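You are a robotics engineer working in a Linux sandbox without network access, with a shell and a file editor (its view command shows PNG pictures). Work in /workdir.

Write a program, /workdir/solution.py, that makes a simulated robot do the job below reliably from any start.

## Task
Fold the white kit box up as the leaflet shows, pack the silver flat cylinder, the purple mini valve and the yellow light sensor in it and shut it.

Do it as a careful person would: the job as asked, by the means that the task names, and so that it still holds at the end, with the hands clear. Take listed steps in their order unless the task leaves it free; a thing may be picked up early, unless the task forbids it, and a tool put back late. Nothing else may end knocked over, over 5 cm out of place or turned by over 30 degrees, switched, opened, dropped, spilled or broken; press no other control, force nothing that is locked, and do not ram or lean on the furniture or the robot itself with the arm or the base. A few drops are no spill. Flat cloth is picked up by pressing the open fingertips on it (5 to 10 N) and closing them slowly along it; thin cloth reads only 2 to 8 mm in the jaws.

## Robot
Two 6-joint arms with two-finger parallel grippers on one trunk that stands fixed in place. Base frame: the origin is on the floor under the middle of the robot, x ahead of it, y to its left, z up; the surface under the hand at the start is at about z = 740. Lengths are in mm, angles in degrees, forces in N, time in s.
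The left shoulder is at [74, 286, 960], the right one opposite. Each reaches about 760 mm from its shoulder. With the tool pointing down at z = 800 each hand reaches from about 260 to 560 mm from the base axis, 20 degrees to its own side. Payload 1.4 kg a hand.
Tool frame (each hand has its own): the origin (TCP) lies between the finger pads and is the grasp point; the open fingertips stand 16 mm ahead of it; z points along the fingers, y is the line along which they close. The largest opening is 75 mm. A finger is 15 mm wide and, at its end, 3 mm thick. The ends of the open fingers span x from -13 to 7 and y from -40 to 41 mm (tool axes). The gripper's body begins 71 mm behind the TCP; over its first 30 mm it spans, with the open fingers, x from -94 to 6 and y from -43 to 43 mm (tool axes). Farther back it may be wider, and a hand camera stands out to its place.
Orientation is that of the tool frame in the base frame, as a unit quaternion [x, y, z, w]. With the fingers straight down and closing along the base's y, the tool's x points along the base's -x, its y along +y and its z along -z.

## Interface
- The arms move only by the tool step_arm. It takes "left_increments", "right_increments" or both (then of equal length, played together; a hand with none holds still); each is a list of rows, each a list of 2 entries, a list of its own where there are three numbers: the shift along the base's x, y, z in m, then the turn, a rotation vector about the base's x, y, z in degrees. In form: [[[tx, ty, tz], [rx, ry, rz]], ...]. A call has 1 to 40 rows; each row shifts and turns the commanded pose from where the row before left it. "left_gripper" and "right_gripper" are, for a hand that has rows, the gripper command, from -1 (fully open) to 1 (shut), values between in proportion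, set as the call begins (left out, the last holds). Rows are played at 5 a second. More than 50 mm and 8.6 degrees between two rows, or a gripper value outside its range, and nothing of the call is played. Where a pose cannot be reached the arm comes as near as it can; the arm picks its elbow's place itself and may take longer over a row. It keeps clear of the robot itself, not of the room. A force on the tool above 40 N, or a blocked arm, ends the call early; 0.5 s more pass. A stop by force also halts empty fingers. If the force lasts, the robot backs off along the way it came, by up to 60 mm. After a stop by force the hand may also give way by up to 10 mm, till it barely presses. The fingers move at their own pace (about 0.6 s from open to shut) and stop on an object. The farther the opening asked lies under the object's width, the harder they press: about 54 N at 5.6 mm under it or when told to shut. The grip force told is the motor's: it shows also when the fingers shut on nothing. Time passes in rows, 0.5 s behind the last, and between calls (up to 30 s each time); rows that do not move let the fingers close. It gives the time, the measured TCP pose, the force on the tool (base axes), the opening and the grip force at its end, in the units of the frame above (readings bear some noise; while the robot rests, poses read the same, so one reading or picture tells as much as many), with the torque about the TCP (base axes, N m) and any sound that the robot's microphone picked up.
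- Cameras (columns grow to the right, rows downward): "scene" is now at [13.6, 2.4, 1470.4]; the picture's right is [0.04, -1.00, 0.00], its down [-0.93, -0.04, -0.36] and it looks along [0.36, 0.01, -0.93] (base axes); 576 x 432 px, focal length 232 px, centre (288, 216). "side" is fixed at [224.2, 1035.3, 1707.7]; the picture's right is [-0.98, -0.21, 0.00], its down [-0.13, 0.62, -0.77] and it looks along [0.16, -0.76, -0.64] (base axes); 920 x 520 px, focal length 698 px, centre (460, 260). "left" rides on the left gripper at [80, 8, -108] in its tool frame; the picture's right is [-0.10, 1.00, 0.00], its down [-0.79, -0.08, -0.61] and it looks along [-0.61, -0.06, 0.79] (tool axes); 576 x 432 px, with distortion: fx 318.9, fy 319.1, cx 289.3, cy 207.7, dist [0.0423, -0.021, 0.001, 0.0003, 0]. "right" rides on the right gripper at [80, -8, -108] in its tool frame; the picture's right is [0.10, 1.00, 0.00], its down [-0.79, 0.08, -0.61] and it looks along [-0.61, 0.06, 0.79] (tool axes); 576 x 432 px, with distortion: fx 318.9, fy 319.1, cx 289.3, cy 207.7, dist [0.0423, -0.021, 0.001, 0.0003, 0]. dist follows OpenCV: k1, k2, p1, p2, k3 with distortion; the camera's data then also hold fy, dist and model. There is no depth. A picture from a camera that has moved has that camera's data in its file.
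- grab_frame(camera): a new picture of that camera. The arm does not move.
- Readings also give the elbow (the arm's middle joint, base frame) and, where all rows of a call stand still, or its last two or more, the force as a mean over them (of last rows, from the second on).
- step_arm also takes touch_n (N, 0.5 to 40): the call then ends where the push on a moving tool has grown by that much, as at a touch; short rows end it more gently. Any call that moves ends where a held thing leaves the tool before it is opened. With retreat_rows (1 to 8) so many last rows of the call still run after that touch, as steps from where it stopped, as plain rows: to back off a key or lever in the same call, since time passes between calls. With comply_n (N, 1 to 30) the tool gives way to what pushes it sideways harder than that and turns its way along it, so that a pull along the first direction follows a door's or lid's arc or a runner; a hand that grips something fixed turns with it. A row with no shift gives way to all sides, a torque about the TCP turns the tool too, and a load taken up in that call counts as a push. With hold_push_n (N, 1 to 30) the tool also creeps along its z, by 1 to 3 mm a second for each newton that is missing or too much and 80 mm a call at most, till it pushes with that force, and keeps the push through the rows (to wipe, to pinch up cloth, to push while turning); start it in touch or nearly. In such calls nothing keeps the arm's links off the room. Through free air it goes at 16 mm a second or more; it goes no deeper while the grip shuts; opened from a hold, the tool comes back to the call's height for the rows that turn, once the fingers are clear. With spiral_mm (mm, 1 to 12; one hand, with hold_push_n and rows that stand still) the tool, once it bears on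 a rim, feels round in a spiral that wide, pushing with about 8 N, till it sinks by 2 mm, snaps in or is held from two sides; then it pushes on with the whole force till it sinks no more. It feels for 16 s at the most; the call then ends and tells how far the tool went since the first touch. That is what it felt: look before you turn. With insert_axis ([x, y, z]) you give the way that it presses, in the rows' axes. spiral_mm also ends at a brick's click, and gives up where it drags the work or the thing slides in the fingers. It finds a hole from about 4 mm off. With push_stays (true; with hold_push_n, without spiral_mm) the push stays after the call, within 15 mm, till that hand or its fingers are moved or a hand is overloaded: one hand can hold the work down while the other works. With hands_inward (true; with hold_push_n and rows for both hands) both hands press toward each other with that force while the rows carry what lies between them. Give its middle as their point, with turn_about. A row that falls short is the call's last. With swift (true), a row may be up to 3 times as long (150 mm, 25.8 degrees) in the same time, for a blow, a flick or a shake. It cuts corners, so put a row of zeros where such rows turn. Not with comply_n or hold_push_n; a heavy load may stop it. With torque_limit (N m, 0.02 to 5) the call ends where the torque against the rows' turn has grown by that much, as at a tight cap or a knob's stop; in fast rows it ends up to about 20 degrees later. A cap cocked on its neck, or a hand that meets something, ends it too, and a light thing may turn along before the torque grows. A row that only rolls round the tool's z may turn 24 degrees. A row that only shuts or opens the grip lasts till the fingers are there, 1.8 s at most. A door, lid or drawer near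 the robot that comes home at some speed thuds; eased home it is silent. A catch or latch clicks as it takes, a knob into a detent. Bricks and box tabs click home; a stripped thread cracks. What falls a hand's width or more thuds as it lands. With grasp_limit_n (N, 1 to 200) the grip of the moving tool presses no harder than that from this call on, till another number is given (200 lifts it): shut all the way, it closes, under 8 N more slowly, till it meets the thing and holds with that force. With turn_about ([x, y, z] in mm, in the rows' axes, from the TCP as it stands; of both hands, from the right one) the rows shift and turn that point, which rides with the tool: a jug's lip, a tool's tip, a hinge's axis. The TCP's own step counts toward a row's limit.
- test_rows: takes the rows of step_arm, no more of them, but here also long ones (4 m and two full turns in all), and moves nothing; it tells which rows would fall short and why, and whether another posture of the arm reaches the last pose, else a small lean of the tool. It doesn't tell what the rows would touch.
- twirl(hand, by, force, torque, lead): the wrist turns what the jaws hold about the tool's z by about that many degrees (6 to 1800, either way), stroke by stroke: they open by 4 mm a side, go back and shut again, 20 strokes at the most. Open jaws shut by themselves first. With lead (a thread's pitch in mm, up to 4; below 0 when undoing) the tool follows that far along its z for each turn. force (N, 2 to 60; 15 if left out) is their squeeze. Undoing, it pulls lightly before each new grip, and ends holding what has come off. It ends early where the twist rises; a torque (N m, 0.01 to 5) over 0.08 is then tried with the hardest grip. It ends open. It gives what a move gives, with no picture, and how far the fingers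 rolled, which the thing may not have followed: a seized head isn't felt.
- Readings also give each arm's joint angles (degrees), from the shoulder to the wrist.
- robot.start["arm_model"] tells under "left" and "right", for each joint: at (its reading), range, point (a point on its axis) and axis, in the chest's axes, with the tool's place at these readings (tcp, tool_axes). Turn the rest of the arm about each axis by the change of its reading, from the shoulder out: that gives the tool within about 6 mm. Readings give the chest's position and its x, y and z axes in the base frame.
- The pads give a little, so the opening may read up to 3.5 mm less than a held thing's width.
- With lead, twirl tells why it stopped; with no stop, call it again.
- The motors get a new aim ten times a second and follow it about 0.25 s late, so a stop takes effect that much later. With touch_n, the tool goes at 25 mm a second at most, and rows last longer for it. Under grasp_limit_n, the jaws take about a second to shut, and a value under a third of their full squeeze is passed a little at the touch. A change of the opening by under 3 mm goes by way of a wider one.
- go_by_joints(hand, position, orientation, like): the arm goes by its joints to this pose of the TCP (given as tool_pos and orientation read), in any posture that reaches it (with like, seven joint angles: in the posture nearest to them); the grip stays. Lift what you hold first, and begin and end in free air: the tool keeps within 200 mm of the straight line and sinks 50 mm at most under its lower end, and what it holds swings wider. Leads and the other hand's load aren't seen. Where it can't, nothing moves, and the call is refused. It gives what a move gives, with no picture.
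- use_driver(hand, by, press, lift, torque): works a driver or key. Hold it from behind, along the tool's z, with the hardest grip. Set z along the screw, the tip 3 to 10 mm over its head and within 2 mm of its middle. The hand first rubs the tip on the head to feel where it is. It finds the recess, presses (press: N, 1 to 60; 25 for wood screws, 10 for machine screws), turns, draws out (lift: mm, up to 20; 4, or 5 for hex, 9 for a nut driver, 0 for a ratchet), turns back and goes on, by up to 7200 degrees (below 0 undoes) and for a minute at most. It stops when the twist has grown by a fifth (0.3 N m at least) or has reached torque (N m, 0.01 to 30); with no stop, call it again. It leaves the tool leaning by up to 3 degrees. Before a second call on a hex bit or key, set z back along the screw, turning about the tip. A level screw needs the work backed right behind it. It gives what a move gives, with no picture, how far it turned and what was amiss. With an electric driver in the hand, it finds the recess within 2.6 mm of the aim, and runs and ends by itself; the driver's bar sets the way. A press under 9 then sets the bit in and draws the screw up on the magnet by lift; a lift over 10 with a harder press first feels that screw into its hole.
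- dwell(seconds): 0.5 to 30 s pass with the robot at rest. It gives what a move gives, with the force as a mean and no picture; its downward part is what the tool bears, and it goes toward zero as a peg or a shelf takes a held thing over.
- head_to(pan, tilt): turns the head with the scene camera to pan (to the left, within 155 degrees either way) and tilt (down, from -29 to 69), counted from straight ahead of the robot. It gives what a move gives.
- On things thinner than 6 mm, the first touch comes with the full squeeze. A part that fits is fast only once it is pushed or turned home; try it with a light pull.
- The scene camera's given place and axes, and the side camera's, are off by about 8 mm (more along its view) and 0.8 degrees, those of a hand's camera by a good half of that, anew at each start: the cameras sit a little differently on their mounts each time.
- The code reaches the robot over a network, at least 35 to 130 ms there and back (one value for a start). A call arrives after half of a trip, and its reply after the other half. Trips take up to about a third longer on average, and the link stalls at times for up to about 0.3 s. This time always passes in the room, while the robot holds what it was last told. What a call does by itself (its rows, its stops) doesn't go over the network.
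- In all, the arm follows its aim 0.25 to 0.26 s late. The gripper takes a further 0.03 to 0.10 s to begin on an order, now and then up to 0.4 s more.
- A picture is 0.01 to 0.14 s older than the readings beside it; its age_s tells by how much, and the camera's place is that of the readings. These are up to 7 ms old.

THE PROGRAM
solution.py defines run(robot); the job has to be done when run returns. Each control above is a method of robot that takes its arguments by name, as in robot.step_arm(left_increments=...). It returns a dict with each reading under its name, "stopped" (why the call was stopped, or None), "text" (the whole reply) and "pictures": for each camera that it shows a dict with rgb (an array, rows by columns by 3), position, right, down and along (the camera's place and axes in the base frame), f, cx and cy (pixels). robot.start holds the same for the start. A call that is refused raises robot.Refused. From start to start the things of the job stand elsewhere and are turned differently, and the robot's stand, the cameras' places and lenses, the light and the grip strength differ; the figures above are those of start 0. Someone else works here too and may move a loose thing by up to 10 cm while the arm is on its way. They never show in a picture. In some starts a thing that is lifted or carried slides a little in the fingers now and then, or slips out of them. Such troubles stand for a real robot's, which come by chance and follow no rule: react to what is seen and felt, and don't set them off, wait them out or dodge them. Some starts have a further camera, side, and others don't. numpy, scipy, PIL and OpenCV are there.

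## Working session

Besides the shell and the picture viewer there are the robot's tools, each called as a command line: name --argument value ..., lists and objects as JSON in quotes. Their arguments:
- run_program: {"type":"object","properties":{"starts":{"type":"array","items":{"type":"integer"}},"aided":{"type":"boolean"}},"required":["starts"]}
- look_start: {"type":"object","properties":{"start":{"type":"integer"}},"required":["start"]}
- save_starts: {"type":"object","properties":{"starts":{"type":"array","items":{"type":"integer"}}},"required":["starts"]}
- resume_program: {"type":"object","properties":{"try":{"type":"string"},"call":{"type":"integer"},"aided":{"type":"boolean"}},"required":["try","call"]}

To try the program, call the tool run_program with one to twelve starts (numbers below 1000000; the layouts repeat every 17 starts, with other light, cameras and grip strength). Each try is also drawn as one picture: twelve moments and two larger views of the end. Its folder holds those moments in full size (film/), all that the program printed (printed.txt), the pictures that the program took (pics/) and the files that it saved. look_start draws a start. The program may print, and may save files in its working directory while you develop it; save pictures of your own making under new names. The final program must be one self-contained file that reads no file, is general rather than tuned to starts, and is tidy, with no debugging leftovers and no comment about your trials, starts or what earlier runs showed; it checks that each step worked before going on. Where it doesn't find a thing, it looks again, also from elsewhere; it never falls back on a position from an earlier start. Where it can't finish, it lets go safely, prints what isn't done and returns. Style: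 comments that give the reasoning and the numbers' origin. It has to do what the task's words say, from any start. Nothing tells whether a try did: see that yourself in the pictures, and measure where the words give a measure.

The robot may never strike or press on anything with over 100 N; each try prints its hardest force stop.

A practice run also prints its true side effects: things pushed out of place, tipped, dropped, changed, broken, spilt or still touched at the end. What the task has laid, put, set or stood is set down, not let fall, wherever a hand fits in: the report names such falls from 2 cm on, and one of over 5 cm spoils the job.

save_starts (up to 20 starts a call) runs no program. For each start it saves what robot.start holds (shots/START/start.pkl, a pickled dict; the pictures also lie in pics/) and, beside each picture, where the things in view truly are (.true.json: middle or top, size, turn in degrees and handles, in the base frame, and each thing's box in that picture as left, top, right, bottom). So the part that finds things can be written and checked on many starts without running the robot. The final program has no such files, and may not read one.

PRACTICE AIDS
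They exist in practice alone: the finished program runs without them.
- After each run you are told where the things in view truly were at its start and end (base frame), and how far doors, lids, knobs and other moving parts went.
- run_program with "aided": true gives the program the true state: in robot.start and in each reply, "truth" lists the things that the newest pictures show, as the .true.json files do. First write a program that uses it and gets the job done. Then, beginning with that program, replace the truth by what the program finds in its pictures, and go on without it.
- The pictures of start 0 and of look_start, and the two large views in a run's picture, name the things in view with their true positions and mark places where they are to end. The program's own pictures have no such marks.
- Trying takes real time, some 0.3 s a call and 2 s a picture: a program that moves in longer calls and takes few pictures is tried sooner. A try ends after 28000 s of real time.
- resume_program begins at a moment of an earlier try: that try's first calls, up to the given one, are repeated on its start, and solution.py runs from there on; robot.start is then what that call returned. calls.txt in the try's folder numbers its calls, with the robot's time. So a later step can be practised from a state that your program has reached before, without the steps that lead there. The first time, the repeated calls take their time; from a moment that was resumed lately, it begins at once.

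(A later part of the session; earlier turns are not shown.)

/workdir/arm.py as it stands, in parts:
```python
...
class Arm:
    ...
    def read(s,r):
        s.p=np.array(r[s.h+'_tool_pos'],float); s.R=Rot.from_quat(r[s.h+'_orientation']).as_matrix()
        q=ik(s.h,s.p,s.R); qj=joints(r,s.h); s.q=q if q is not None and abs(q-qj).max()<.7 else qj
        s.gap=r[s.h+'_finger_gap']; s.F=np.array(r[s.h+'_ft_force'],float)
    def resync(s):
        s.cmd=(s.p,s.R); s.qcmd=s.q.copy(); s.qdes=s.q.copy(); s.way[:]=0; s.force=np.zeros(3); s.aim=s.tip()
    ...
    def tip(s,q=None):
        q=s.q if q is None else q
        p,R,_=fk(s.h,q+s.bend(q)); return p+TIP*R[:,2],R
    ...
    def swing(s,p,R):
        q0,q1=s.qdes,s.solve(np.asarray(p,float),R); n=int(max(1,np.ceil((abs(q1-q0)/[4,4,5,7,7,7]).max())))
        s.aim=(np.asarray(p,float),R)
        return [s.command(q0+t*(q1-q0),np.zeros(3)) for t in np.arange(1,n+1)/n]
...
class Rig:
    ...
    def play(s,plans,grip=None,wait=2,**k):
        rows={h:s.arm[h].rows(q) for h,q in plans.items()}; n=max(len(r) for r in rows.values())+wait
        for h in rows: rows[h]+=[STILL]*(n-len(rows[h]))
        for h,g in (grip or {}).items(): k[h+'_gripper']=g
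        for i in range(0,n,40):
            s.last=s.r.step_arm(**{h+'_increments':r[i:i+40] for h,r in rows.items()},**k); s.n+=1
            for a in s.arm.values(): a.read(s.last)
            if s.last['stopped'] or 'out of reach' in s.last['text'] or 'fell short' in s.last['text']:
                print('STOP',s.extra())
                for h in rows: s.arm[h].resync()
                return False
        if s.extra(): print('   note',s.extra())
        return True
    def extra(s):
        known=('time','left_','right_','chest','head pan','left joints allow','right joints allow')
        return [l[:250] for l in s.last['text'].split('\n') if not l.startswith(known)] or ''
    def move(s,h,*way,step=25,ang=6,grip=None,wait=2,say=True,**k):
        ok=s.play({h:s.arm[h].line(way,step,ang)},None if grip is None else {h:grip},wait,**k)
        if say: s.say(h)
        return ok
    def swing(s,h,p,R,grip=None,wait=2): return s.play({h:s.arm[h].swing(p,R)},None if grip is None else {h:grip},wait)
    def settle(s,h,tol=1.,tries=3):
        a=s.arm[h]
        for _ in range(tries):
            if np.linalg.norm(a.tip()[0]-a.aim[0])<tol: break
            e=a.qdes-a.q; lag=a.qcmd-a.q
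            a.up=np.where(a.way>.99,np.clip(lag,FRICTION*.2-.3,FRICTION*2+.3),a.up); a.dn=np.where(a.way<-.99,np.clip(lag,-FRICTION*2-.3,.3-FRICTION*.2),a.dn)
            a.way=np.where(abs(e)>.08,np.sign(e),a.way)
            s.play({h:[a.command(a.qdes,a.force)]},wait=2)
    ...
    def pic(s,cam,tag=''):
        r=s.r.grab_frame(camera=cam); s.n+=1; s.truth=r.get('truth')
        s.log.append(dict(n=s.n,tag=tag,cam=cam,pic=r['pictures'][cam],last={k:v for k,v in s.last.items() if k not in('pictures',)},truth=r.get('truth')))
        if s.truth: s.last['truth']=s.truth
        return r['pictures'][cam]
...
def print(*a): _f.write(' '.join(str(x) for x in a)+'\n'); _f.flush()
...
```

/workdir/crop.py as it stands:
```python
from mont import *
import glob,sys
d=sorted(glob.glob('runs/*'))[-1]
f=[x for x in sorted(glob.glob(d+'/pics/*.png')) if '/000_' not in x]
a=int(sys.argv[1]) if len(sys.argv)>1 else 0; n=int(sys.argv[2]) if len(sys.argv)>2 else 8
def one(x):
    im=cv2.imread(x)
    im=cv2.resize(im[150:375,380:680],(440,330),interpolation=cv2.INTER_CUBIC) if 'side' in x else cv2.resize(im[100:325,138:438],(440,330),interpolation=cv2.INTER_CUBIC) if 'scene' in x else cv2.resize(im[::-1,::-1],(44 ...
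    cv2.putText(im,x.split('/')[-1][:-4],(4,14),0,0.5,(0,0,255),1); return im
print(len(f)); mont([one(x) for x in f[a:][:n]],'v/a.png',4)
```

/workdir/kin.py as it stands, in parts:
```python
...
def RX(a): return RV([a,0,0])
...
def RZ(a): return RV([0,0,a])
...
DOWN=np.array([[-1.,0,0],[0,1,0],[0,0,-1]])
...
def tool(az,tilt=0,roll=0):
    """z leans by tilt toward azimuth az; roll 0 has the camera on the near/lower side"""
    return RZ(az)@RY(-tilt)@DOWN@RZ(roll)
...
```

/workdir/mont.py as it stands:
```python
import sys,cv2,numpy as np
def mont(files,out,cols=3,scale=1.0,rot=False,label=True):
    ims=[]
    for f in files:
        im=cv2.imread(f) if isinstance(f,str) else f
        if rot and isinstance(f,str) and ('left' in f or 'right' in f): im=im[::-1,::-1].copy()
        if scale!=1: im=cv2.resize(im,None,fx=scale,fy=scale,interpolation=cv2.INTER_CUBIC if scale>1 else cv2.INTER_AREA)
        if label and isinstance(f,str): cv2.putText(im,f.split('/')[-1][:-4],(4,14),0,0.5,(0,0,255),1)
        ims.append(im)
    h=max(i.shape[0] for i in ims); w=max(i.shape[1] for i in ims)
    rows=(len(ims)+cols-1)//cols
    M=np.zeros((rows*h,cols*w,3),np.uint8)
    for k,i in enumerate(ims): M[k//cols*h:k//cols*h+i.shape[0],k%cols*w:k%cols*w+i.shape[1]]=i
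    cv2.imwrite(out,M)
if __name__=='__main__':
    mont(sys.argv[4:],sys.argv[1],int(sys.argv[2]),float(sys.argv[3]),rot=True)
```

View /workdir/start0/pics/000_side.png

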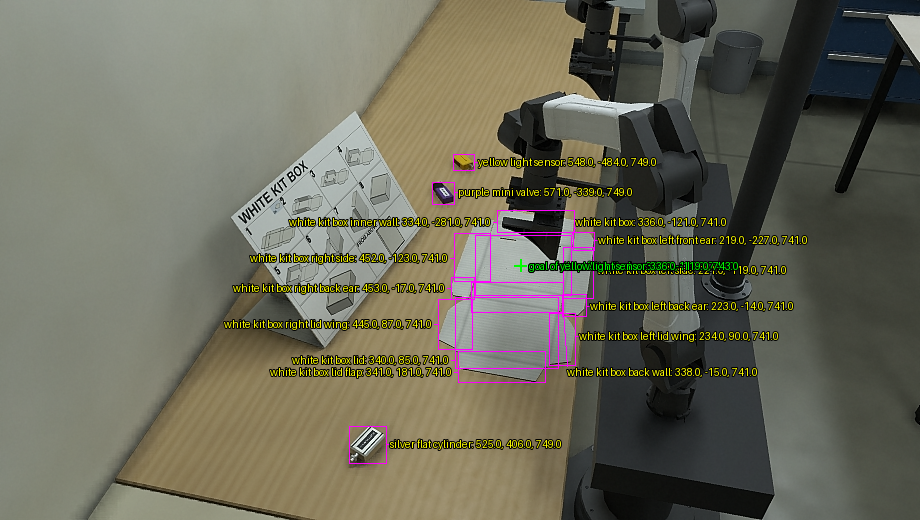

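```bash
cd /workdir; ls -la v pics runs; python3 -c "
import json
t=json.load(open('shots/0/pics/000_scene.true.json'))
for x in (t if isinstance(t,list) else t['things']): print(x)
"; cat runs/011*/printed.txt | head -30; ./lg
```

```text
pics:
total 8
drwxr-xr-x 2 agent agent 4096 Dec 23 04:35 .
drwxr-xr-x 7 agent agent 4096 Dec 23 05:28 ..

runs:
total 52
drwxr-xr-x 13 agent agent 4096 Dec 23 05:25 .
drwxr-xr-x  7 agent agent 4096 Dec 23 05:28 ..
drwxr-xr-x  4 agent agent 4096 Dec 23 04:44 002_start0
drwxr-xr-x  4 agent agent 4096 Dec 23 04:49 003_start0
drwxr-xr-x  4 agent agent 4096 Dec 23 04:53 004_start0
drwxr-xr-x  4 agent agent 4096 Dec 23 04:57 005_start0
drwxr-xr-x  4 agent agent 4096 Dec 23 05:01 006_start0
drwxr-xr-x  4 agent agent 4096 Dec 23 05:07 007_start0
drwxr-xr-x  4 agent agent 4096 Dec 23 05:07 007_start9
drwxr-xr-x  4 agent agent 4096 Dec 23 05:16 008_start0
drwxr-xr-x  4 agent agent 4096 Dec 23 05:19 009_start0
drwxr-xr-x  4 agent agent 4096 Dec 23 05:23 010_start0
drwxr-xr-x  4 agent agent 4096 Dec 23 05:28 011_start0

v:
total 12212
drwxr-xr-x 2 agent agent    4096 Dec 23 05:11 .
drwxr-xr-x 7 agent agent    4096 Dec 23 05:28 ..
-rw-r--r-- 1 agent agent 1658434 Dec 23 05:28 a.png
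-rw-r--r-- 1 agent agent 1519363 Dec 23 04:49 b.png
-rw-r--r-- 1 agent agent 1814682 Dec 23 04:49 c.png
-rw-r--r-- 1 agent agent  209944 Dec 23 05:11 errs.pkl
-rw-r--r-- 1 agent agent 2101799 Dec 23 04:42 scenes0.png
-rw-r--r-- 1 agent agent 2016151 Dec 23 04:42 scenes1.png
-rw-r--r-- 1 agent agent 1842782 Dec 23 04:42 scenes2.png
-rw-r--r-- 1 agent agent 1315508 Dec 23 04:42 side0.png
{'name': 'white kit box', 'centre': [336.0, -121.0, 741.0], 'size': [183.0, 163.0, 3.0], 'yaw': -1.0, 'tilt': 0, 'foot_top_z': [740.0, 743.0], 'box': [302, 183, 352, 236]}
{'name': 'silver flat cylinder', 'centre': [525.0, 406.0, 749.0], 'size': [68.0, 36.0, 19.0], 'yaw': 67.0, 'tilt': 0, 'foot_top_z': [740.0, 759.0], 'box': [181, 156, 193, 163]}
{'name': 'white kit box inside', 'top': [336.0, -119.0, 743.0], 'size': [156.0, 126.0], 'yaw': -1.0}
{'name': 'purple mini valve', 'centre': [571.0, -339.0, 749.0], 'size': [72.0, 28.0, 18.0], 'yaw': -53.0, 'tilt': 0, 'foot_top_z': [740.0, 758.0], 'box': [375, 144, 395, 160]}
{'name': 'yellow light sensor', 'centre': [548.0, -484.0, 749.0], 'size': [63.0, 32.0, 18.0], 'yaw': 134.0, 'tilt': 0, 'foot_top_z': [740.0, 758.0], 'box': [418, 150, 435, 165]}
{'name': 'white kit box left lid wing', 'centre': [234.0, 90.0, 741.0], 'handles': [[221.0, 101.0, 741.0]], 'moves': 'turns', 'axis': [0.01, 1.0, 0.0], 'pivot': [253.0, 87.0, 741.0], 'now': 0.0, 'shut_open': [90.0, 0.0], 'box': [242, 228, 285, 242]}
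{'name': 'white kit box left back ear', 'centre': [223.0, -14.0, 741.0], 'handles': [[233.0, 6.0, 741.0]], 'moves': 'turns', 'axis': [1.0, -0.01, 0.0], 'pivot': [221.0, -41.0, 741.0], 'now': 0.0, 'shut_open': [90.0, 0.0], 'box': [285, 233, 302, 247]}
{'name': 'white kit box lid', 'centre': [340.0, 85.0, 741.0], 'moves': 'turns', 'axis': [1.0, -0.01, 0.0], 'pivot': [338.0, 9.0, 741.0], 'now': 0.0, 'shut_open': [90.0, 0.0], 'box': [240, 183, 289, 231]}
{'name': 'white kit box back wall', 'centre': [338.0, -15.0, 741.0], 'moves': 'turns', 'axis': [1.0, -0.01, 0.0], 'pivot': [338.0, -39.0, 741.0], 'now': -0.0, 'shut_open': [90.0, 0.0], 'box': [286, 183, 303, 233]}
{'name': 'white kit box lid flap', 'centre': [341.0, 181.0, 741.0], 'handles': [[341.0, 194.0, 741.0]], 'moves': 'turns', 'axis': [1.0, -0.01, 0.0], 'pivot': [341.0, 162.0, 741.0], 'now': 0.0, 'shut_open': [90.0, 0.0], 'box': [228, 184, 245, 227]}
{'name': 'white kit box left side', 'centre': [221.0, -119.0, 741.0], 'moves': 'turns', 'axis': [0.01, 1.0, 0.0], 'pivot': [245.0, -120.0, 741.0], 'now': 0.0, 'shut_open': [90.0, 0.0], 'box': [302, 233, 352, 250]}
{'name': 'white kit box right lid wing', 'centre': [445.0, 87.0, 741.0], 'handles': [[459.0, 98.0, 741.0]], 'moves': 'turns', 'axis': [-0.01, -1.0, 0.0], 'pivot': [426.0, 84.0, 741.0], 'now': 0.0, 'shut_open': [90.0, 0.0]}
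{'name': 'white kit box right back ear', 'centre': [453.0, -17.0, 741.0], 'handles': [[450.0, 3.0, 741.0]], 'moves': 'turns', 'axis': [1.0, -0.01, 0.0], 'pivot': [454.0, -44.0, 741.0], 'now': 0.0, 'shut_open': [90.0, 0.0], 'box': [298, 172, 305, 183]}
{'name': 'white kit box right side', 'centre': [452.0, -123.0, 741.0], 'moves': 'turns', 'axis': [-0.01, -1.0, 0.0], 'pivot': [428.0, -122.0, 741.0], 'now': 0.0, 'shut_open': [90.0, 0.0], 'box': [304, 172, 349, 185]}
{'name': 'white kit box left front ear', 'centre': [219.0, -227.0, 741.0], 'handles': [[229.0, -250.0, 741.0]], 'moves': 'turns', 'axis': [-1.0, 0.01, 0.0], 'pivot': [219.0, -197.0, 741.0], 'now': -0.0, 'shut_open': [90.0, 0.0], 'box': [351, 237, 371, 251]}
{'name': 'white kit box inner wall', 'centre': [334.0, -281.0, 741.0], 'handles': [[334.0, -297.0, 741.0]], 'moves': 'turns', 'axis': [-1.0, 0.01, 0.0], 'pivot': [334.0, -257.0, 741.0], 'now': 0.0, 'shut_open': [90.0, 0.0], 'box': [366, 187, 384, 236]}
5 l tip [333.5 -86.3 741.3] err [-2.5 3.7 -0.7] [0.7 0.3 0.2] F [-2.6 2.1 21.7] gap 0.0
TILT 20
11 r tip [334. -293.7 747.9] err [1. -2. -0.7] [-0.5 -0.2 -0.5] F [0. -0.2 4.1] gap 49.9
12 r tip [334. -279.6 748.6] err [0.8 -0.9 0. ] [-0.5 -0.2 0.3] F [4.8 -5.3 -1.6] gap 50.2 | box [336, -121, 741] yaw -1.0
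14 r tip [333.4 -278.1 749. ] err [0.2 0.5 0.4] [-0.4 -0.1 0.1] F [3.3 -7.6 -1.6] gap 50.5 | box [336, -121, 741] yaw -1.0
15 r tip [333.2 -277.2 749.5] err [-0.1 1.5 1. ] [-0.3 0.2 -0.1] F [2.7 -10.2 -2.1] gap 50.8 | box [336, -121, 741] yaw -1.0
16 r tip [333. -277.6 751.5] err [-0.3 1. -1.1] [-0.4 0.1 -0.1] F [1.5 -7.7 -3.1] gap 50.8 | box [336, -121, 741] yaw -1.0, front wall=1
17 r tip [328.5 -251.8 764.7] err [-4.8 26.9 8.1] [5.6 1.3 -0. ] F [2.3 -1. -3.4] gap 50.0 | box [336, -121, 741] yaw -1.0, wall top=1
19 r tip [325.9 -250.6 767.9] err [-7.4 28.1 6.4] [6. 2.2 -0.4] F [0.9 -0.4 -3.7] gap 50.0 | box [336, -121, 741] yaw -1.0, wall top=1
20 r tip [325. -250.6 775.9] err [-8.2 28.1 6.4] [6. 2.3 -0.3] F [-0.5 0.4 -3.9] gap 50.0 | box [336, -121, 741] yaw -1.0, wall top=1 | box [336, -121, 741] yaw -1.0, wall top=1
TILT 40
27 r tip [335.4 -297.8 755.3] err [2.5 -1.3 -1.7] [0.1 -0.5 0.2] F [-0.6 0.8 3. ] gap 49.9
28 r tip [332. -283.2 756.1] err [-1.2 0.4 -0.9] [0.2 0.4 0. ] F [4.3 -5.4 -2.7] gap 50.2 | box [337, -121, 741] yaw -1.0
30 r tip [331.7 -282. 756.7] err [-1.5 1.5 -0.3] [0.4 0.5 -0.1] F [2.7 -8.5 -2.5] gap 50.4 | box [337, -121, 741] yaw -1.0
31 r tip [331.7 -281.2 757. ] err [-1.5 2.3 0. ] [0.5 0.6 -0.3] F [0.7 -10.4 -3.6] gap 50.5 | box [337, -121, 741] yaw -1.0
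32 r tip [331.6 -281.4 759.7] err [-1.6 2.1 -1.3] [0.4 0.6 -0.3] F [0.5 -7.3 -4.5] gap 50.5 | box [337, -121, 741] yaw -1.0, front wall=2
33 r tip [331.9 -278.4 767.4] err [-1.3 5.1 2.4] [1.3 0.6 -0.3] F [0.9 -6.5 -5. ] gap 50.3 | box [337, -121, 741] yaw -1.0, inner wall=3, wall top=3, front wall=6
35 r tip [332. -277.6 772.7] err [-1.1 5.9 2.7] [1.6 0.6 -0.4] F [0.7 -6.2 -3.8] gap 50.3 | box [337, -121, 741] yaw -1.0, inner wall=4, wall top=5, front wall=8
36 r tip [330.6 -269.3 783.6] err [-2.6 14.2 5.6] [3.7 1.2 -0.7] F [1.5 -3.3 -5.6] gap 50.2 | box [337, -121, 741] yaw -1.0, inner wall=6, wall top=8, front wall=14 | box [337, -121, 741] yaw -1.0
TILT 58
43 r tip [334.2 -305.1 760.4] err [0.4 -2. -2.3] [-0.8 -0.6 0.4] F [-4.8 1.4 4.9] gap 49.8
44 r tip [335.3 -288.4 761.4] err [1.2 1.7 -1.3] [-0.1 -1. 0.4] F [1.6 -3.1 -2. ] gap 50.0 | box [337, -121, 741] yaw -1.0
46 r tip [335.6 -286.7 761.8] err [1.5 3.4 -0.9] [-0. -0.6 0.3] F [1.3 -6.9 -2. ] gap 50.2 | box [337, -121, 741] yaw -1.0
47 r tip [335.7 -286. 762.1] err [1.6 4.1 -0.7] [0.2 -0.4 0.1] F [2.3 -9.3 -3.2] gap 50.3 | box [337, -121, 741] yaw -1.0
48 r tip [335.7 -286.2 765.1] err [1.6 3.9 -1.7] [0.2 -0.4 0.1] F [2.1 -5.9 -3.9] gap 50.3 | box [337, -121, 741] yaw -1.0, front wall=1
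49 r tip [335.7 -286. 769.4] err [1.6 4.1 -1.4] [0.3 -0.3 0.1] F [3.5 -6. -4. ] gap 50.3 | box [337, -121, 741] yaw -1.0, inner wall=2, wall top=2, front wall=3
51 r tip [335.9 -285.3 776.2] err [1.8 4.8 0.4] [0.7 -0. -0.2] F [3.9 -8.2 -4. ] gap 50.2 | box [337, -121, 741] yaw -1.0, inner wall=3, wall top=3, front wall=5
52 r tip [335.9 -283.7 785.3] err [1.9 6.4 1.5] [1.4 0.3 -0.4] F [3.3 -7. -4.4] gap 50.2 | box [337, -121, 741] yaw -1.0, inner wall=5, wall top=5, front wall=8 | box [337, -121, 741] yaw -1.0
TILT 45
56 r tip [336.1 -303.1 754.4] err [2.2 -4.9 -4.4] [-1.7 -0.7 0.4] F [-2.7 -0.5 11.3] gap 49.4
57 r tip [340. -290.7 756.2] err [5.9 -5.5 -2.6] [-1.9 -1.6 0.4] F [1.2 -4.6 -0.4] gap 49.9 | box [337, -121, 741] yaw -1.0
59 r tip [338.9 -282.9 757.1] err [4.8 2.3 -1.7] [-0.7 -2. 0.9] F [1.8 -7.4 3.7] gap 50.2 | box [337, -121, 741] yaw -1.0
60 r tip [339. -282.7 757.6] err [4.8 2.5 -1.2] [-0.6 -1.8 0.9] F [-0.3 -5.8 1.1] gap 50.3 | box [337, -121, 741] yaw -1.0
61 r tip [338.8 -282.5 760.3] err [4.7 2.7 -2.5] [-0.5 -1.5 0.7] F [1.4 -5.1 -3.7] gap 50.4 | box [337, -121, 741] yaw -1.0
62 r tip [338.9 -282.4 764.5] err [4.8 2.7 -2.3] [-0.2 -1.5 0.7] F [2.8 -6.1 -3.8] gap 50.4 | box [337, -121, 741] yaw -1.0, inner wall=1, wall top=2, front wall=2
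64 r tip [339. -282. 769.9] err [4.8 3.2 -1.9] [0.2 -1.3 0.5] F [1.3 -4.3 -4.5] gap 50.4 | box [337, -121, 741] yaw -1.0, inner wall=3, wall top=3, front wall=4
65 r tip [339.4 -279.8 782. ] err [5.3 5.4 2.2] [1. -1.1 0. ] F [4.1 -5.8 -4.3] gap 50.3 | box [337, -121, 741] yaw -1.0, inner wall=5, wall top=6, front wall=8 | box [337, -121, 741] yaw -1.0
```

```bash
cd /workdir; ls runs/002*/pics runs/003*/pics; python3 -c "
import json,glob
seen={}
for f in glob.glob('shots/0/pics/*.true.json'):
  t=json.load(open(f))
  for x in (t if isinstance(t,list) else t['things']): seen[x['name']]=x
for k,x in seen.items(): print(k,{a:b for a,b in x.items() if a not in('name','box')})
"
```

```text
runs/002_start0/pics:
000_left.json
000_left.png
000_right.json
000_right.png
000_scene.json
000_scene.png
000_side.json
000_side.png
003_scene.json
003_scene.png
005_right.json
005_right.png
007_right.json
007_right.png
010_right.json
010_right.png
012_right.json
012_right.png
014_right.json
014_right.png
016_right.json
016_right.png
020_right.json
020_right.png
022_right.json
022_right.png
024_right.json
024_right.png

runs/003_start0/pics:
000_left.json
000_left.png
000_right.json
000_right.png
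000_scene.json
000_scene.png
000_side.json
000_side.png
005_left.json
005_left.png
008_left.json
008_left.png
011_left.json
011_left.png
015_left.json
015_left.png
018_left.json
018_left.png
022_left.json
022_left.png
025_left.json
025_left.png
029_left.json
029_left.png
032_left.json
032_left.png
038_right.json
038_right.png
041_right.json
041_right.png
045_right.json
045_right.png
048_right.json
048_right.png
052_right.json
052_right.png
055_right.json
055_right.png
057_right.json
057_right.png
059_right.json
059_right.png
062_right.json
062_right.png
064_right.json
064_right.png
065_left.json
065_left.png
068_right.json
068_right.png
white kit box {'centre': [336.0, -121.0, 741.0], 'size': [183.0, 163.0, 3.0], 'yaw': -1.0, 'tilt': 0, 'foot_top_z': [740.0, 743.0]}
silver flat cylinder {'centre': [525.0, 406.0, 749.0], 'size': [68.0, 36.0, 19.0], 'yaw': 67.0, 'tilt': 0, 'foot_top_z': [740.0, 759.0]}
white kit box inside {'top': [336.0, -119.0, 743.0], 'size': [156.0, 126.0], 'yaw': -1.0}
purple mini valve {'centre': [571.0, -339.0, 749.0], 'size': [72.0, 28.0, 18.0], 'yaw': -53.0, 'tilt': 0, 'foot_top_z': [740.0, 758.0]}
yellow light sensor {'centre': [548.0, -484.0, 749.0], 'size': [63.0, 32.0, 18.0], 'yaw': 134.0, 'tilt': 0, 'foot_top_z': [740.0, 758.0]}
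white kit box left lid wing {'centre': [234.0, 90.0, 741.0], 'handles': [[221.0, 101.0, 741.0]], 'moves': 'turns', 'axis': [0.01, 1.0, 0.0], 'pivot': [253.0, 87.0, 741.0], 'now': 0.0, 'shut_open': [90.0, 0.0]}
white kit box left back ear {'centre': [223.0, -14.0, 741.0], 'handles': [[233.0, 6.0, 741.0]], 'moves': 'turns', 'axis': [1.0, -0.01, 0.0], 'pivot': [221.0, -41.0, 741.0], 'now': 0.0, 'shut_open': [90.0, 0.0]}
white kit box lid {'centre': [340.0, 85.0, 741.0], 'moves': 'turns', 'axis': [1.0, -0.01, 0.0], 'pivot': [338.0, 9.0, 741.0], 'now': 0.0, 'shut_open': [90.0, 0.0]}
white kit box back wall {'centre': [338.0, -15.0, 741.0], 'moves': 'turns', 'axis': [1.0, -0.01, 0.0], 'pivot': [338.0, -39.0, 741.0], 'now': -0.0, 'shut_open': [90.0, 0.0]}
white kit box lid flap {'centre': [341.0, 181.0, 741.0], 'handles': [[341.0, 194.0, 741.0]], 'moves': 'turns', 'axis': [1.0, -0.01, 0.0], 'pivot': [341.0, 162.0, 741.0], 'now': 0.0, 'shut_open': [90.0, 0.0]}
white kit box left side {'centre': [221.0, -119.0, 741.0], 'moves': 'turns', 'axis': [0.01, 1.0, 0.0], 'pivot': [245.0, -120.0, 741.0], 'now': 0.0, 'shut_open': [90.0, 0.0]}
white kit box right lid wing {'centre': [445.0, 87.0, 741.0], 'handles': [[459.0, 98.0, 741.0]], 'moves': 'turns', 'axis': [-0.01, -1.0, 0.0], 'pivot': [426.0, 84.0, 741.0], 'now': 0.0, 'shut_open': [90.0, 0.0]}
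white kit box right back ear {'centre': [453.0, -17.0, 741.0], 'handles': [[450.0, 3.0, 741.0]], 'moves': 'turns', 'axis': [1.0, -0.01, 0.0], 'pivot': [454.0, -44.0, 741.0], 'now': 0.0, 'shut_open': [90.0, 0.0]}
white kit box right side {'centre': [452.0, -123.0, 741.0], 'moves': 'turns', 'axis': [-0.01, -1.0, 0.0], 'pivot': [428.0, -122.0, 741.0], 'now': 0.0, 'shut_open': [90.0, 0.0]}
white kit box left front ear {'centre': [219.0, -227.0, 741.0], 'handles': [[229.0, -250.0, 741.0]], 'moves': 'turns', 'axis': [-1.0, 0.01, 0.0], 'pivot': [219.0, -197.0, 741.0], 'now': -0.0, 'shut_open': [90.0, 0.0]}
white kit box inner wall {'centre': [334.0, -281.0, 741.0], 'handles': [[334.0, -297.0, 741.0]], 'moves': 'turns', 'axis': [-1.0, 0.01, 0.0], 'pivot': [334.0, -257.0, 741.0], 'now': 0.0, 'shut_open': [90.0, 0.0]}
```

View /workdir/v/b.png

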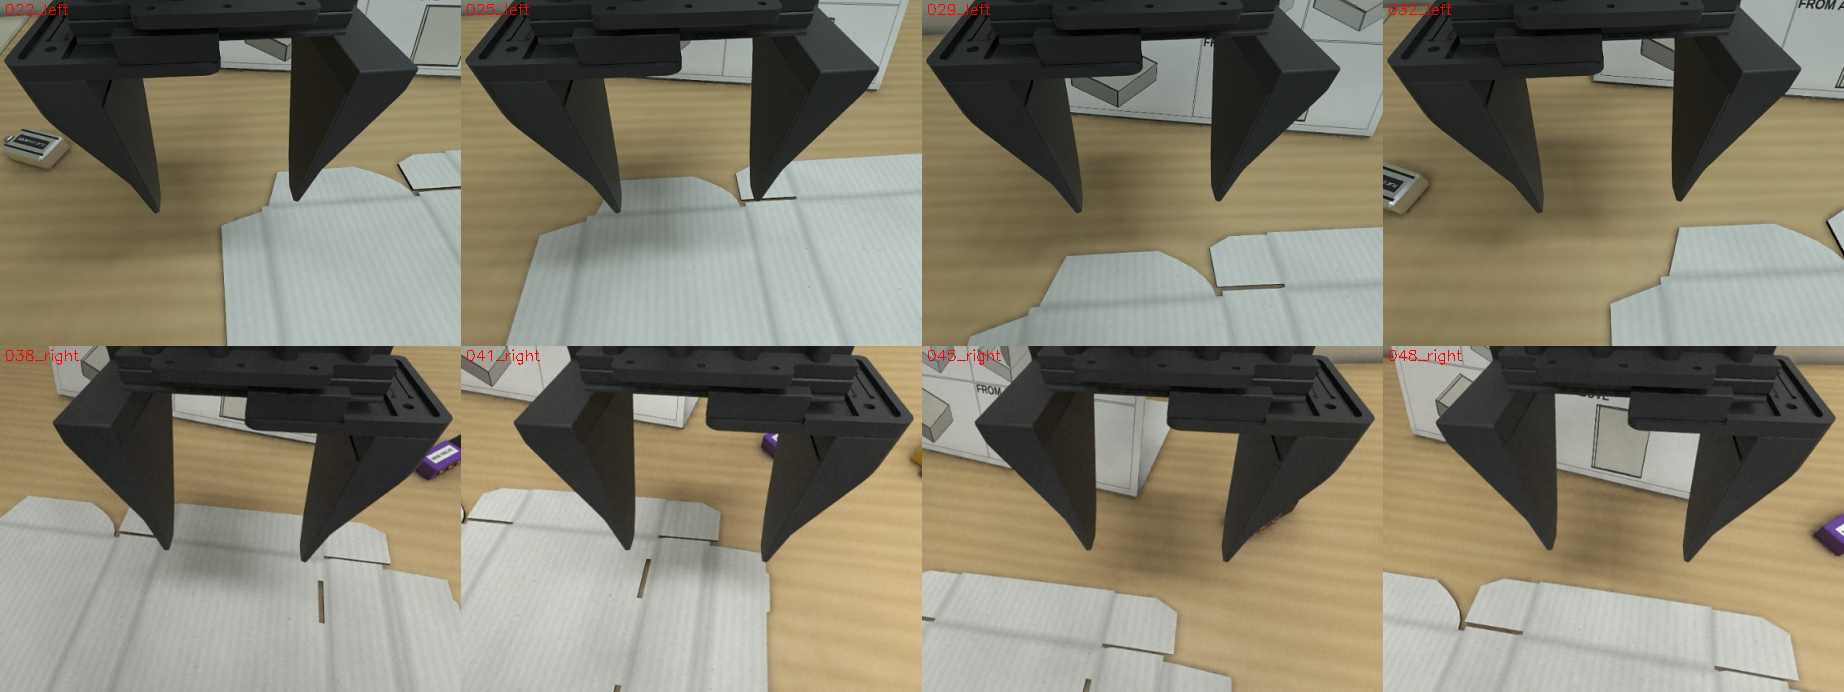

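```bash
cd /workdir; python3 -c "
from mont import *
import glob
f=['runs/002_start0/pics/0%s_right.png'%n for n in ('05','07','10','12')]
mont([cv2.imread(x)[::-1,::-1].copy() for x in f],'v/a.png',2)"
```

```text
(no output)
```

View /workdir/v/a.png

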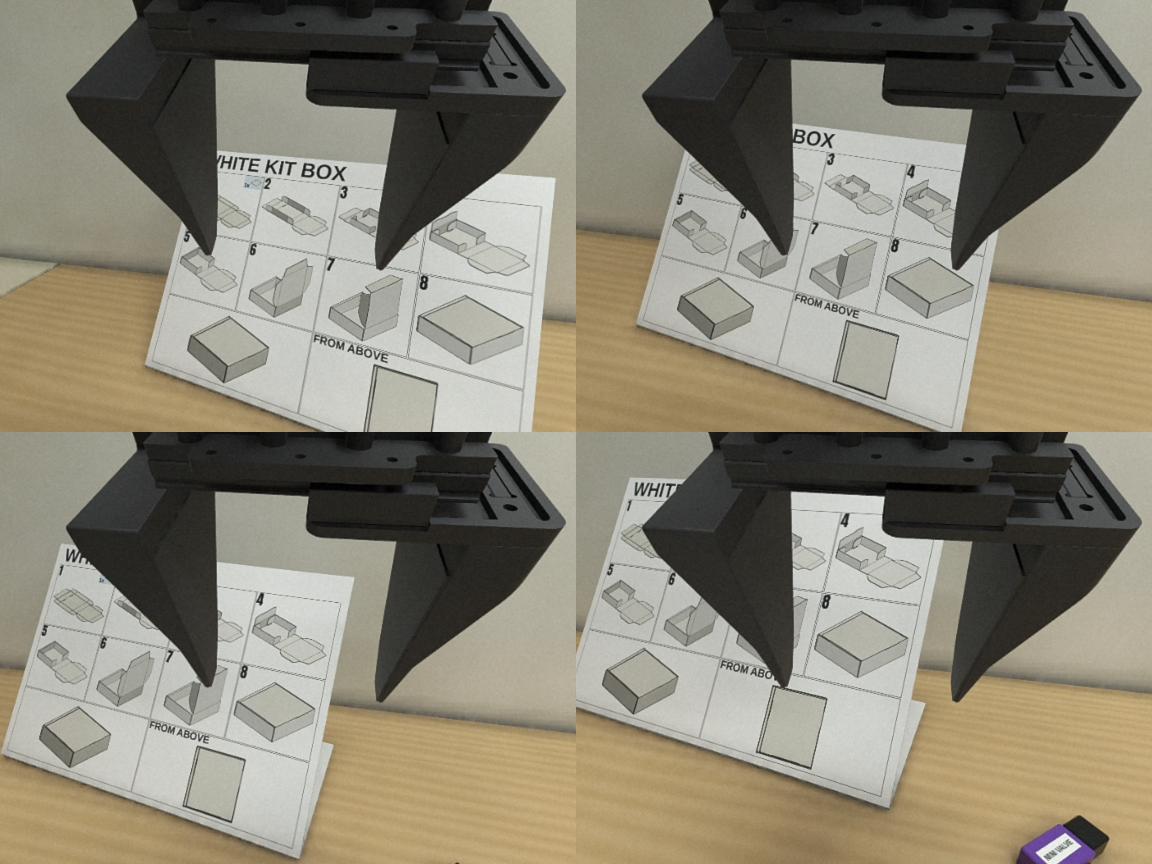

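```bash
cd /workdir; cat > e.py <<'E'
def boxpose(b):
    t={x['name']:x for x in b.last['truth']}['white kit box']; return np.array(t['centre'][:2]+[740.]),RZ(t['yaw'])
def ang(b): return {t['name'][14:]:t['now'] for t in b.last['truth'] if 'now' in t}
def edge(b):
    a=ang(b); s=np.radians(np.cumsum([a.get('front wall',0),a.get('wall top',0),a.get('inner wall',0)])); L=np.array([48,7,48.])
    return np.array([-81.5-L@np.cos(s),L@np.sin(s)])
def main(b):
    RL=tool(-55,20); L=[336,-80]
    b.move('left',(L+[765],RL),grip=1,say=0); b.settle('left')
    b.move('left',(L+[742],RL),(L+[742],RL,[0,0,-18]),step=8)
    b.pic('side')
    A=b.arm['right']
    for tilt,fy in ((25,8),(30,8),(35,8),(30,13),(40,13),(40,8)):
        c,Rb=boxpose(b)
        R=Rb@RX(tilt)@DOWN
        low=-R[:,1] if R[2,1]>0 else R[:,1]
        def at(v,z,F=(0,0,0),gap=50): return (c+Rb@[0,v,z]-low*(gap/2+3),R,F)
        def rep(t):
            p,Q=A.tip(); lo=-Q[:,1] if Q[2,1]>0 else Q[:,1]; q=Rb.T@(p+lo*(A.gap/2)-c)
            print(t,'corner',q[1:],'edge',edge(b),'F',A.F,{k:v for k,v in ang(b).items() if abs(v)>.5}); return q
        b.swing('right',at(-200,50)[0],R,grip=-.33); b.move('right',at(-195,8),say=0); b.settle('right')
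        print('TILT',tilt,fy)
        b.move('right',at(-195,-1,[0,0,-8]),step=4,say=0); rep('down')
        b.move('right',at(-185,-1,[0,fy,-7]),step=4,say=0); rep('push'); b.pic('right')
        for z in (1,4,8,14):
            b.move('right',at(-185,z,[0,fy,0]),step=2,say=0); q=rep('z%d'%z)
            if q[1]>-165: break
        if (tilt,fy)!=(40,8): b.move('right',at(-205,30),step=10,say=0); rep('off')
    b.pic('right')
    for v,z in ((-165,22),(-150,25),(-140,30),(-130,35),(-120,40),(-110,45),(-100,50)):
        b.move('right',at(v,z),step=5,say=0); rep('in'); 
        if v in(-150,-120): b.pic('right')
        b.move('right',at(-170,3),step=10,say=0); rep('   back')
    b.r.dwell(seconds=20); b.pic('side'); rep('later')
E
cat kin.py arm.py e.py > solution.py
```

```text
(no output)
```

run_program --starts '[0]' --aided true

```text
start 0: the program ran to its end; ended at 144 s after 85 calls; force stops 1, the hardest at 40 N; side effects: kit box is still touched; picture: runs/012_start0/film.png
truly, at the start (base frame, mm): white kit box middle [336.0, -121.0, 741.0], turned -1.0 degrees; silver flat cylinder middle [525.0, 406.0, 749.0], turned 67.0 degrees; white kit box inside top [336.0, -119.0, 743.0], turned -1.0 degrees; purple mini valve middle [571.0, -339.0, 749.0], turned -53.0 degrees; yellow light sensor middle [548.0, -484.0, 749.0], turned 134.0 degrees; white kit box left lid wing middle [234.0, 90.0, 741.0], turned to 0.0 degrees (shut 90.0, open 0.0); white kit box left back ear middle [223.0, -14.0, 741.0], turned to 0.0 degrees (shut 90.0, open 0.0); white kit box lid middle [340.0, 85.0, 741.0], turned to 0.0 degrees (shut 90.0, open 0.0); white kit box back wall middle [338.0, -15.0, 741.0], turned to -0.0 degrees (shut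 90.0, open 0.0); white kit box lid flap middle [341.0, 181.0, 741.0], turned to 0.0 degrees (shut 90.0, open 0.0); white kit box left side middle [221.0, -119.0, 741.0], turned to 0.0 degrees (shut 90.0, open 0.0); white kit box right lid wing middle [445.0, 87.0, 741.0], turned to 0.0 degrees (shut 90.0, open 0.0); white kit box right back ear middle [453.0, -17.0, 741.0], turned to 0.0 degrees (shut 90.0, open 0.0); white kit box right side middle [452.0, -123.0, 741.0], turned to 0.0 degrees (shut 90.0, open 0.0); white kit box left front ear middle [219.0, -227.0, 741.0], turned to -0.0 degrees (shut 90.0, open 0.0); white kit box inner wall middle [334.0, -281.0, 741.0], turned to 0.0 degrees (shut 90.0, open 0.0)
truly, at the end (base frame, mm): white kit box middle [335.0, -49.0, 741.0], turned 2.0 degrees; silver flat cylinder middle [525.0, 406.0, 749.0], turned 67.0 degrees; white kit box inside top [334.0, -47.0, 743.0], turned 2.0 degrees; purple mini valve middle [571.0, -339.0, 749.0], turned -53.0 degrees; yellow light sensor middle [548.0, -484.0, 749.0], turned 134.0 degrees; white kit box inner wall middle [340.0, -209.0, 742.0], turned to 0.9 degrees (shut 90.0, open 0.0); white kit box wall top middle [339.0, -182.0, 742.0], turned to 0.8 degrees (shut 90.0, open 0.0); white kit box front wall middle [338.0, -155.0, 742.0], turned to 0.0 degrees (shut 90.0, open 0.0); white kit box left side middle [219.0, -53.0, 742.0], turned to 0.2 degrees (shut 90.0, open 0.0); white kit box right side middle [450.0, -45.0, 742.0], turned to 0.2 degrees (shut 90.0, open 0.0); white kit box back wall middle [331.0, 57.0, 741.0], turned to 0.0 degrees (shut 90.0, open 0.0); white kit box left front ear middle [223.0, -160.0, 742.0], turned to 0.0 degrees (shut 90.0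, open 0.0); white kit box right front ear middle [453.0, -153.0, 742.0], turned to 0.1 degrees (shut 90.0, open 0.0); white kit box left back ear middle [216.0, 52.0, 742.0], turned to 0.3 degrees (shut 90.0, open 0.0); white kit box right back ear middle [447.0, 60.0, 742.0], turned to 0.3 degrees (shut 90.0, open 0.0); white kit box lid middle [328.0, 157.0, 741.0], turned to -0.0 degrees (shut 90.0, open 0.0)
truly, parts that move: white kit box left lid wing turns from 90 (shut) to 0 (open) degrees: 0 at the start, 0 to 0 on the way, 0 at the end; white kit box left back ear turns from 90 (shut) to 0 (open) degrees: 0 at the start, 0 to 0.3 on the way, 0.3 at the end; white kit box lid turns from 90 (shut) to 0 (open) degrees: 0 at the start, -0.1 to 0 on the way, -0 at the end; white kit box back wall turns from 90 (shut) to 0 (open) degrees: -0 at the start, -0 to 0.2 on the way, 0 at the end; white kit box lid flap turns from 90 (shut) to 0 (open) degrees: 0 at the start, 0 to 0 on the way, 0 at the end; white kit box left side turns from 90 (shut) to 0 (open) degrees: 0 at the start, 0 to 0.2 on the way, 0.2 at the end; white kit box right lid wing turns from 90 (shut) to 0 (open) degrees: 0 at the start, 0 to 0 on the way, 0 at the end; white kit box right back ear turns from 90 (shut) to 0 (open) degrees: 0 at the start, 0 to 0.3 on the way, 0.3 at the end
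```

```bash
cd /workdir; ./lg; python3 crop.py 0 12
```

```text
5 l tip [334.2 -77.2 741.3] err [-1.8 2.8 -0.7] [0.7 0.3 -0.2] F [-1.6 2.5 21.7] gap 0.0
TILT 25 8
down corner [-199. -0.9] edge [-184.5 0. ] F [-0.4 -0.6 9.1] {}
push corner [-180.9 0.1] edge [-184.5 0. ] F [2.5 -7.7 2.4] {}
z1 corner [-180.5 1.6] edge [-184.5 0. ] F [1.3 -8.7 -4.7] {}
z4 corner [-179.3 5.3] edge [-184.5 2.4] F [1.5 -7.8 -2.6] {'front wall': 0.9}
z8 corner [-178.9 10. ] edge [-184.2 7.4] F [0.5 -6. -4.1] {'inner wall': 1.6, 'wall top': 1.8, 'front wall': 2.4}
z14 corner [-178.2 16.7] edge [-183.3 14.5] F [1.1 -6.6 -3.9] {'inner wall': 3.3, 'wall top': 3.7, 'front wall': 4.6}
off corner [-200.4 32.2] edge [-184.5 1.5] F [1.9 0.4 -3.8] {'inner wall': 0.9, 'wall top': 0.8}
TILT 30 8
down corner [-194.9 -1.6] edge [-184.5 1.5] F [-2.6 -0.4 11.1] {'inner wall': 0.9, 'wall top': 0.8}
STOP ['stops so far: 1, the hardest at 40 N', 'stopped in row 5 (right hand): the force on the tool passed its limit at 40 N (the readings are from after the stop); the commanded pose is now the measured one']
push corner [-183.4 -0.3] edge [-184.5 1.1] F [-0.4 -0.1 0.1] {'inner wall': 0.7}
 note ['stops so far: 1, the hardest at 40 N']
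z1 corner [-156.1 13.1] edge [-184.5 0.1] F [3.4 -2.4 -3.6] {}
 note ['stops so far: 1, the hardest at 40 N']
off corner [-201.7 32.9] edge [-184.5 0.1] F [-0.1 1.3 -3.3] {}
 note ['stops so far: 1, the hardest at 40 N']
 note ['stops so far: 1, the hardest at 40 N']
 note ['stops so far: 1, the hardest at 40 N']
 note ['stops so far: 1, the hardest at 40 N']
TILT 35 8
 note ['stops so far: 1, the hardest at 40 N']
down corner [-198.3 -1.7] edge [-184.5 0.1] F [-2.1 -1.4 9.4] {}
 note ['stops so far: 1, the hardest at 40 N']
push corner [-177. 1.5] edge [-184.5 0. ] F [2.6 -6.5 1.7] {}
 note ['stops so far: 1, the hardest at 40 N']
z1 corner [-151.2 16.6] edge [-184.5 0.5] F [4.9 -3.9 -4.3] {}
 note ['stops so far: 1, the hardest at 40 N']
off corner [-203.2 31.5] edge [-184.5 0.5] F [0.1 0.3 -3.1] {}
 note ['stops so far: 1, the hardest at 40 N']
 note ['stops so far: 1, the hardest at 40 N']
 note ['stops so far: 1, the hardest at 40 N']
 note ['stops so far: 1, the hardest at 40 N']
 note ['stops so far: 1, the hardest at 40 N']
TILT 30 13
 note ['stops so far: 1, the hardest at 40 N']
down corner [-200.2 -1.7] edge [-184.5 0.5] F [-2.2 1.4 12. ] {}
 note ['stops so far: 1, the hardest at 40 N']
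push corner [-165.2 2.6] edge [-184.5 0.5] F [1.4 -7. -1. ] {}
 note ['stops so far: 1, the hardest at 40 N']
z1 corner [-136.2 22.2] edge [-184.4 3.1] F [1.1 -0.8 -1.8] {'inner wall': 1.2, 'wall top': 1.1, 'front wall': 0.6}
 note ['stops so far: 1, the hardest at 40 N']
off corner [-201.4 32.4] edge [-184.4 3.1] F [-0.5 1.7 -3.3] {'inner wall': 1.2, 'wall top': 1.1, 'front wall': 0.6}
 note ['stops so far: 1, the hardest at 40 N']
 note ['stops so far: 1, the hardest at 40 N']
TILT 40 13
 note ['stops so far: 1, the hardest at 40 N']
down corner [-197.4 -2.4] edge [-184.4 3.1] F [-2.5 -0.3 11.9] {'inner wall': 1.2, 'wall top': 1.1, 'front wall': 0.6}
 note ['stops so far: 1, the hardest at 40 N']
push corner [-152.9 9.5] edge [-184.4 3.7] F [2.1 -0.9 -0.2] {'inner wall': 1.2, 'wall top': 1.1, 'front wall': 0.9}
 note ['stops so far: 1, the hardest at 40 N']
z1 corner [-139.3 25.8] edge [-184.4 3.7] F [2.7 -2.5 -4.9] {'inner wall': 1.2, 'wall top': 1.1, 'front wall': 0.9}
 note ['stops so far: 1, the hardest at 40 N']
off corner [-203.2 33.6] edge [-184.4 3.7] F [0.4 0.7 -3.5] {'inner wall': 1.2, 'wall top': 1.1, 'front wall': 0.9}
 note ['stops so far: 1, the hardest at 40 N']
 note ['stops so far: 1, the hardest at 40 N']
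 note ['stops so far: 1, the hardest at 40 N']
 note ['stops so far: 1, the hardest at 40 N']
 note ['stops so far: 1, the hardest at 40 N']
TILT 40 8
 note ['stops so far: 1, the hardest at 40 N']
down corner [-200.8 -2.4] edge [-184.4 3.7] F [-1.8 -1.1 13. ] {'inner wall': 1.2, 'wall top': 1.1, 'front wall': 0.9}
 note ['stops so far: 1, the hardest at 40 N']
push corner [-178.3 -0.3] edge [-184.3 5.8] F [2.9 -4.9 1.1] {'inner wall': 1.2, 'wall top': 1.3, 'front wall': 2.0}
 note ['stops so far: 1, the hardest at 40 N']
z1 corner [-166.4 8.5] edge [-181.9 21.8] F [2.7 -4.3 -4.5] {'inner wall': 3.6, 'wall top': 4.3, 'front wall': 8.3}
 note ['stops so far: 1, the hardest at 40 N']
z4 corner [-165.3 11.4] edge [-181.2 24.7] F [2.5 -3.1 -4.9] {'inner wall': 4.1, 'wall top': 4.9, 'front wall': 9.4}
 note ['stops so far: 1, the hardest at 40 N']
z8 corner [-164.2 15.1] edge [-180.1 28.3] F [0.9 -3.2 -6. ] {'inner wall': 4.7, 'wall top': 5.6, 'front wall': 10.8}
 note ['stops so far: 1, the hardest at 40 N']
in corner [-160.9 23.7] edge [-176.6 37.7] F [4.6 -3.6 -5.4] {'inner wall': 6.2, 'wall top': 7.4, 'front wall': 14.8}
 note ['stops so far: 1, the hardest at 40 N']
 back corner [-168.4 5.4] edge [-182.3 20. ] F [0.3 1.4 2.3] {'inner wall': 4.2, 'wall top': 4.6, 'front wall': 6.8}
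 note ['stops so far: 1, the hardest at 40 N']
in corner [-152.5 25.1] edge [-175.7 39.4] F [5.5 -3.8 -4.8] {'inner wall': 7.4, 'wall top': 8.5, 'front wall': 14.7}
 note ['stops so far: 1, the hardest at 40 N']
 back corner [-169.5 3.1] edge [-183.7 11.8] F [-4.6 2.8 1.8] {'inner wall': 2.7, 'wall top': 2.9, 'front wall': 3.8}
 note ['stops so far: 1, the hardest at 40 N']
in corner [-143. 29.9] edge [-175.7 39.3] F [5. -4.8 -3.8] {'inner wall': 7.4, 'wall top': 8.6, 'front wall': 14.6}
 note ['stops so far: 1, the hardest at 40 N']
 back corner [-169.4 3.5] edge [-184.5 1.5] F [-4. 2.5 2.3] {'inner wall': 0.9, 'wall top': 0.8}
 note ['stops so far: 1, the hardest at 40 N']
in corner [-127. 38.2] edge [-184.5 1.5] F [5.6 -2.3 -3.5] {'inner wall': 0.9, 'wall top': 0.8}
 note ['stops so far: 1, the hardest at 40 N']
 back corner [-164.1 5.5] edge [-184.5 1.5] F [-4.9 2.6 2.7] {'inner wall': 0.9, 'wall top': 0.8}
 note ['stops so far: 1, the hardest at 40 N']
in corner [-116.2 44.5] edge [-184.5 1.5] F [6.2 -2. -2.9] {'wall top': 0.8, 'inner wall': 0.9}
 note ['stops so far: 1, the hardest at 40 N']
 back corner [-165.3 5.2] edge [-184.5 1.5] F [-4.4 2.8 2.8] {'inner wall': 0.9, 'wall top': 0.8}
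 note ['stops so far: 1, the hardest at 40 N']
in corner [-106.5 48.7] edge [-184.5 1.5] F [4.7 -2.6 -2.8] {'wall top': 0.8, 'inner wall': 0.9}
 note ['stops so far: 1, the hardest at 40 N']
 back corner [-166.6 5.4] edge [-184.5 1.5] F [-4.3 1.9 2.3] {'inner wall': 0.9, 'wall top': 0.8}
 note ['stops so far: 1, the hardest at 40 N']
in corner [-99. 51.7] edge [-184.5 1.5] F [3.5 -3.6 -2.6] {'wall top': 0.8, 'inner wall': 0.9}
 note ['stops so far: 1, the hardest at 40 N']
 back corner [-167. 4.8] edge [-184.5 1.5] F [-4.7 2.5 1.6] {'inner wall': 0.9, 'wall top': 0.8}
later corner [-167. 4.8] edge [-184.5 1.5] F [-4.7 2.5 1.6] {'inner wall': 0.9, 'wall top': 0.8}

11
```

```bash
cd /workdir; python3 - <<'P'
s=open('arm.py').read()
s=s.replace("for h in rows: s.arm[h].resync()","for h in (s.arm if s.last['stopped'] else rows): s.arm[h].resync()")
s=s.replace("known=('time',","known=('stops so far','time',")
open('arm.py','w').write(s)
P
cat > e.py <<'E'
def boxpose(b):
    t={x['name']:x for x in b.last['truth']}['white kit box']; return np.array(t['centre'][:2]+[740.]),RZ(t['yaw'])
def ang(b): return {t['name'][14:]:t['now'] for t in b.last['truth'] if 'now' in t}
def edge(b):
    a=ang(b); s=np.radians(np.cumsum([a.get('front wall',0),a.get('wall top',0),a.get('inner wall',0)])); L=np.array([48,7,48.])
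    return np.array([-81.5-L@np.cos(s),L@np.sin(s)])
def main(b):
    RL=tool(-55,20); L=[336,-60]
    b.move('left',(L+[765],RL),grip=1,say=0); b.settle('left')
    b.move('left',(L+[742],RL),(L+[742],RL,[0,0,-22]),step=8)
    b.pic('side')
    A=b.arm['right']
    c,Rb=boxpose(b)
    def at(v,z,F=(0,0,0),gap=50,tilt=25):
        R=Rb@RX(tilt)@DOWN; low=-R[:,1] if R[2,1]>0 else R[:,1]
        return (c+Rb@[0,v,z]-low*(gap/2+3),R,F)
    def rep(t):
        c,Rb=boxpose(b)
        p,Q=A.tip(); lo=-Q[:,1] if Q[2,1]>0 else Q[:,1]; q=Rb.T@(p+lo*(A.gap/2)-c)
        print(t,'corner',q[1:],'edge',edge(b),'F',A.F,c[1],{k:v for k,v in ang(b).items() if abs(v)>.5}); return q
    b.swing('right',*at(-200,50)[:2],grip=-.33); b.move('right',at(-193,8),say=0); b.settle('right')
    b.move('right',at(-193,-1,[0,0,-8]),step=4,say=0); rep('down')
    b.move('right',at(-185,-1,[0,8,-7]),step=4,say=0); rep('push'); b.pic('right')
    for z in (4,14,20,26):
        b.move('right',at(-185+z*z/90,z,[0,8,0]),step=2,say=0); q=rep('z%d'%z)
    b.move('right',at(-200,20),step=10,say=0); rep('off')
    b.move('right',at(-197,5,tilt=35),at(-195,-1,[0,0,-3],tilt=35),step=5,say=0); rep('down')
    b.move('right',at(-178,0,[0,2,-2],tilt=35),step=3,say=0); rep('under')
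    b.move('right',at(-168,4,tilt=45),step=3,say=0); rep('under'); b.pic('right')
    if edge(b)[1]<8: return
    for v,z in ((-160,22),(-145,30),(-130,35),(-120,40),(-110,45),(-100,50),(-85,55),(-70,55)):
        b.move('right',at(v,z,tilt=50),step=5,say=0); rep('in'); 
        if v in(-145,-120,-85): b.pic('right')
        b.move('right',at(-168,3,tilt=50),step=10,say=0); rep('   back')
    b.pic('side'); rep('now'); b.r.dwell(seconds=20); b.pic('side'); b.move('right',at(-168,3,tilt=50),say=0); rep('later')
E
cat kin.py arm.py e.py > solution.py
```

```text
(no output)
```

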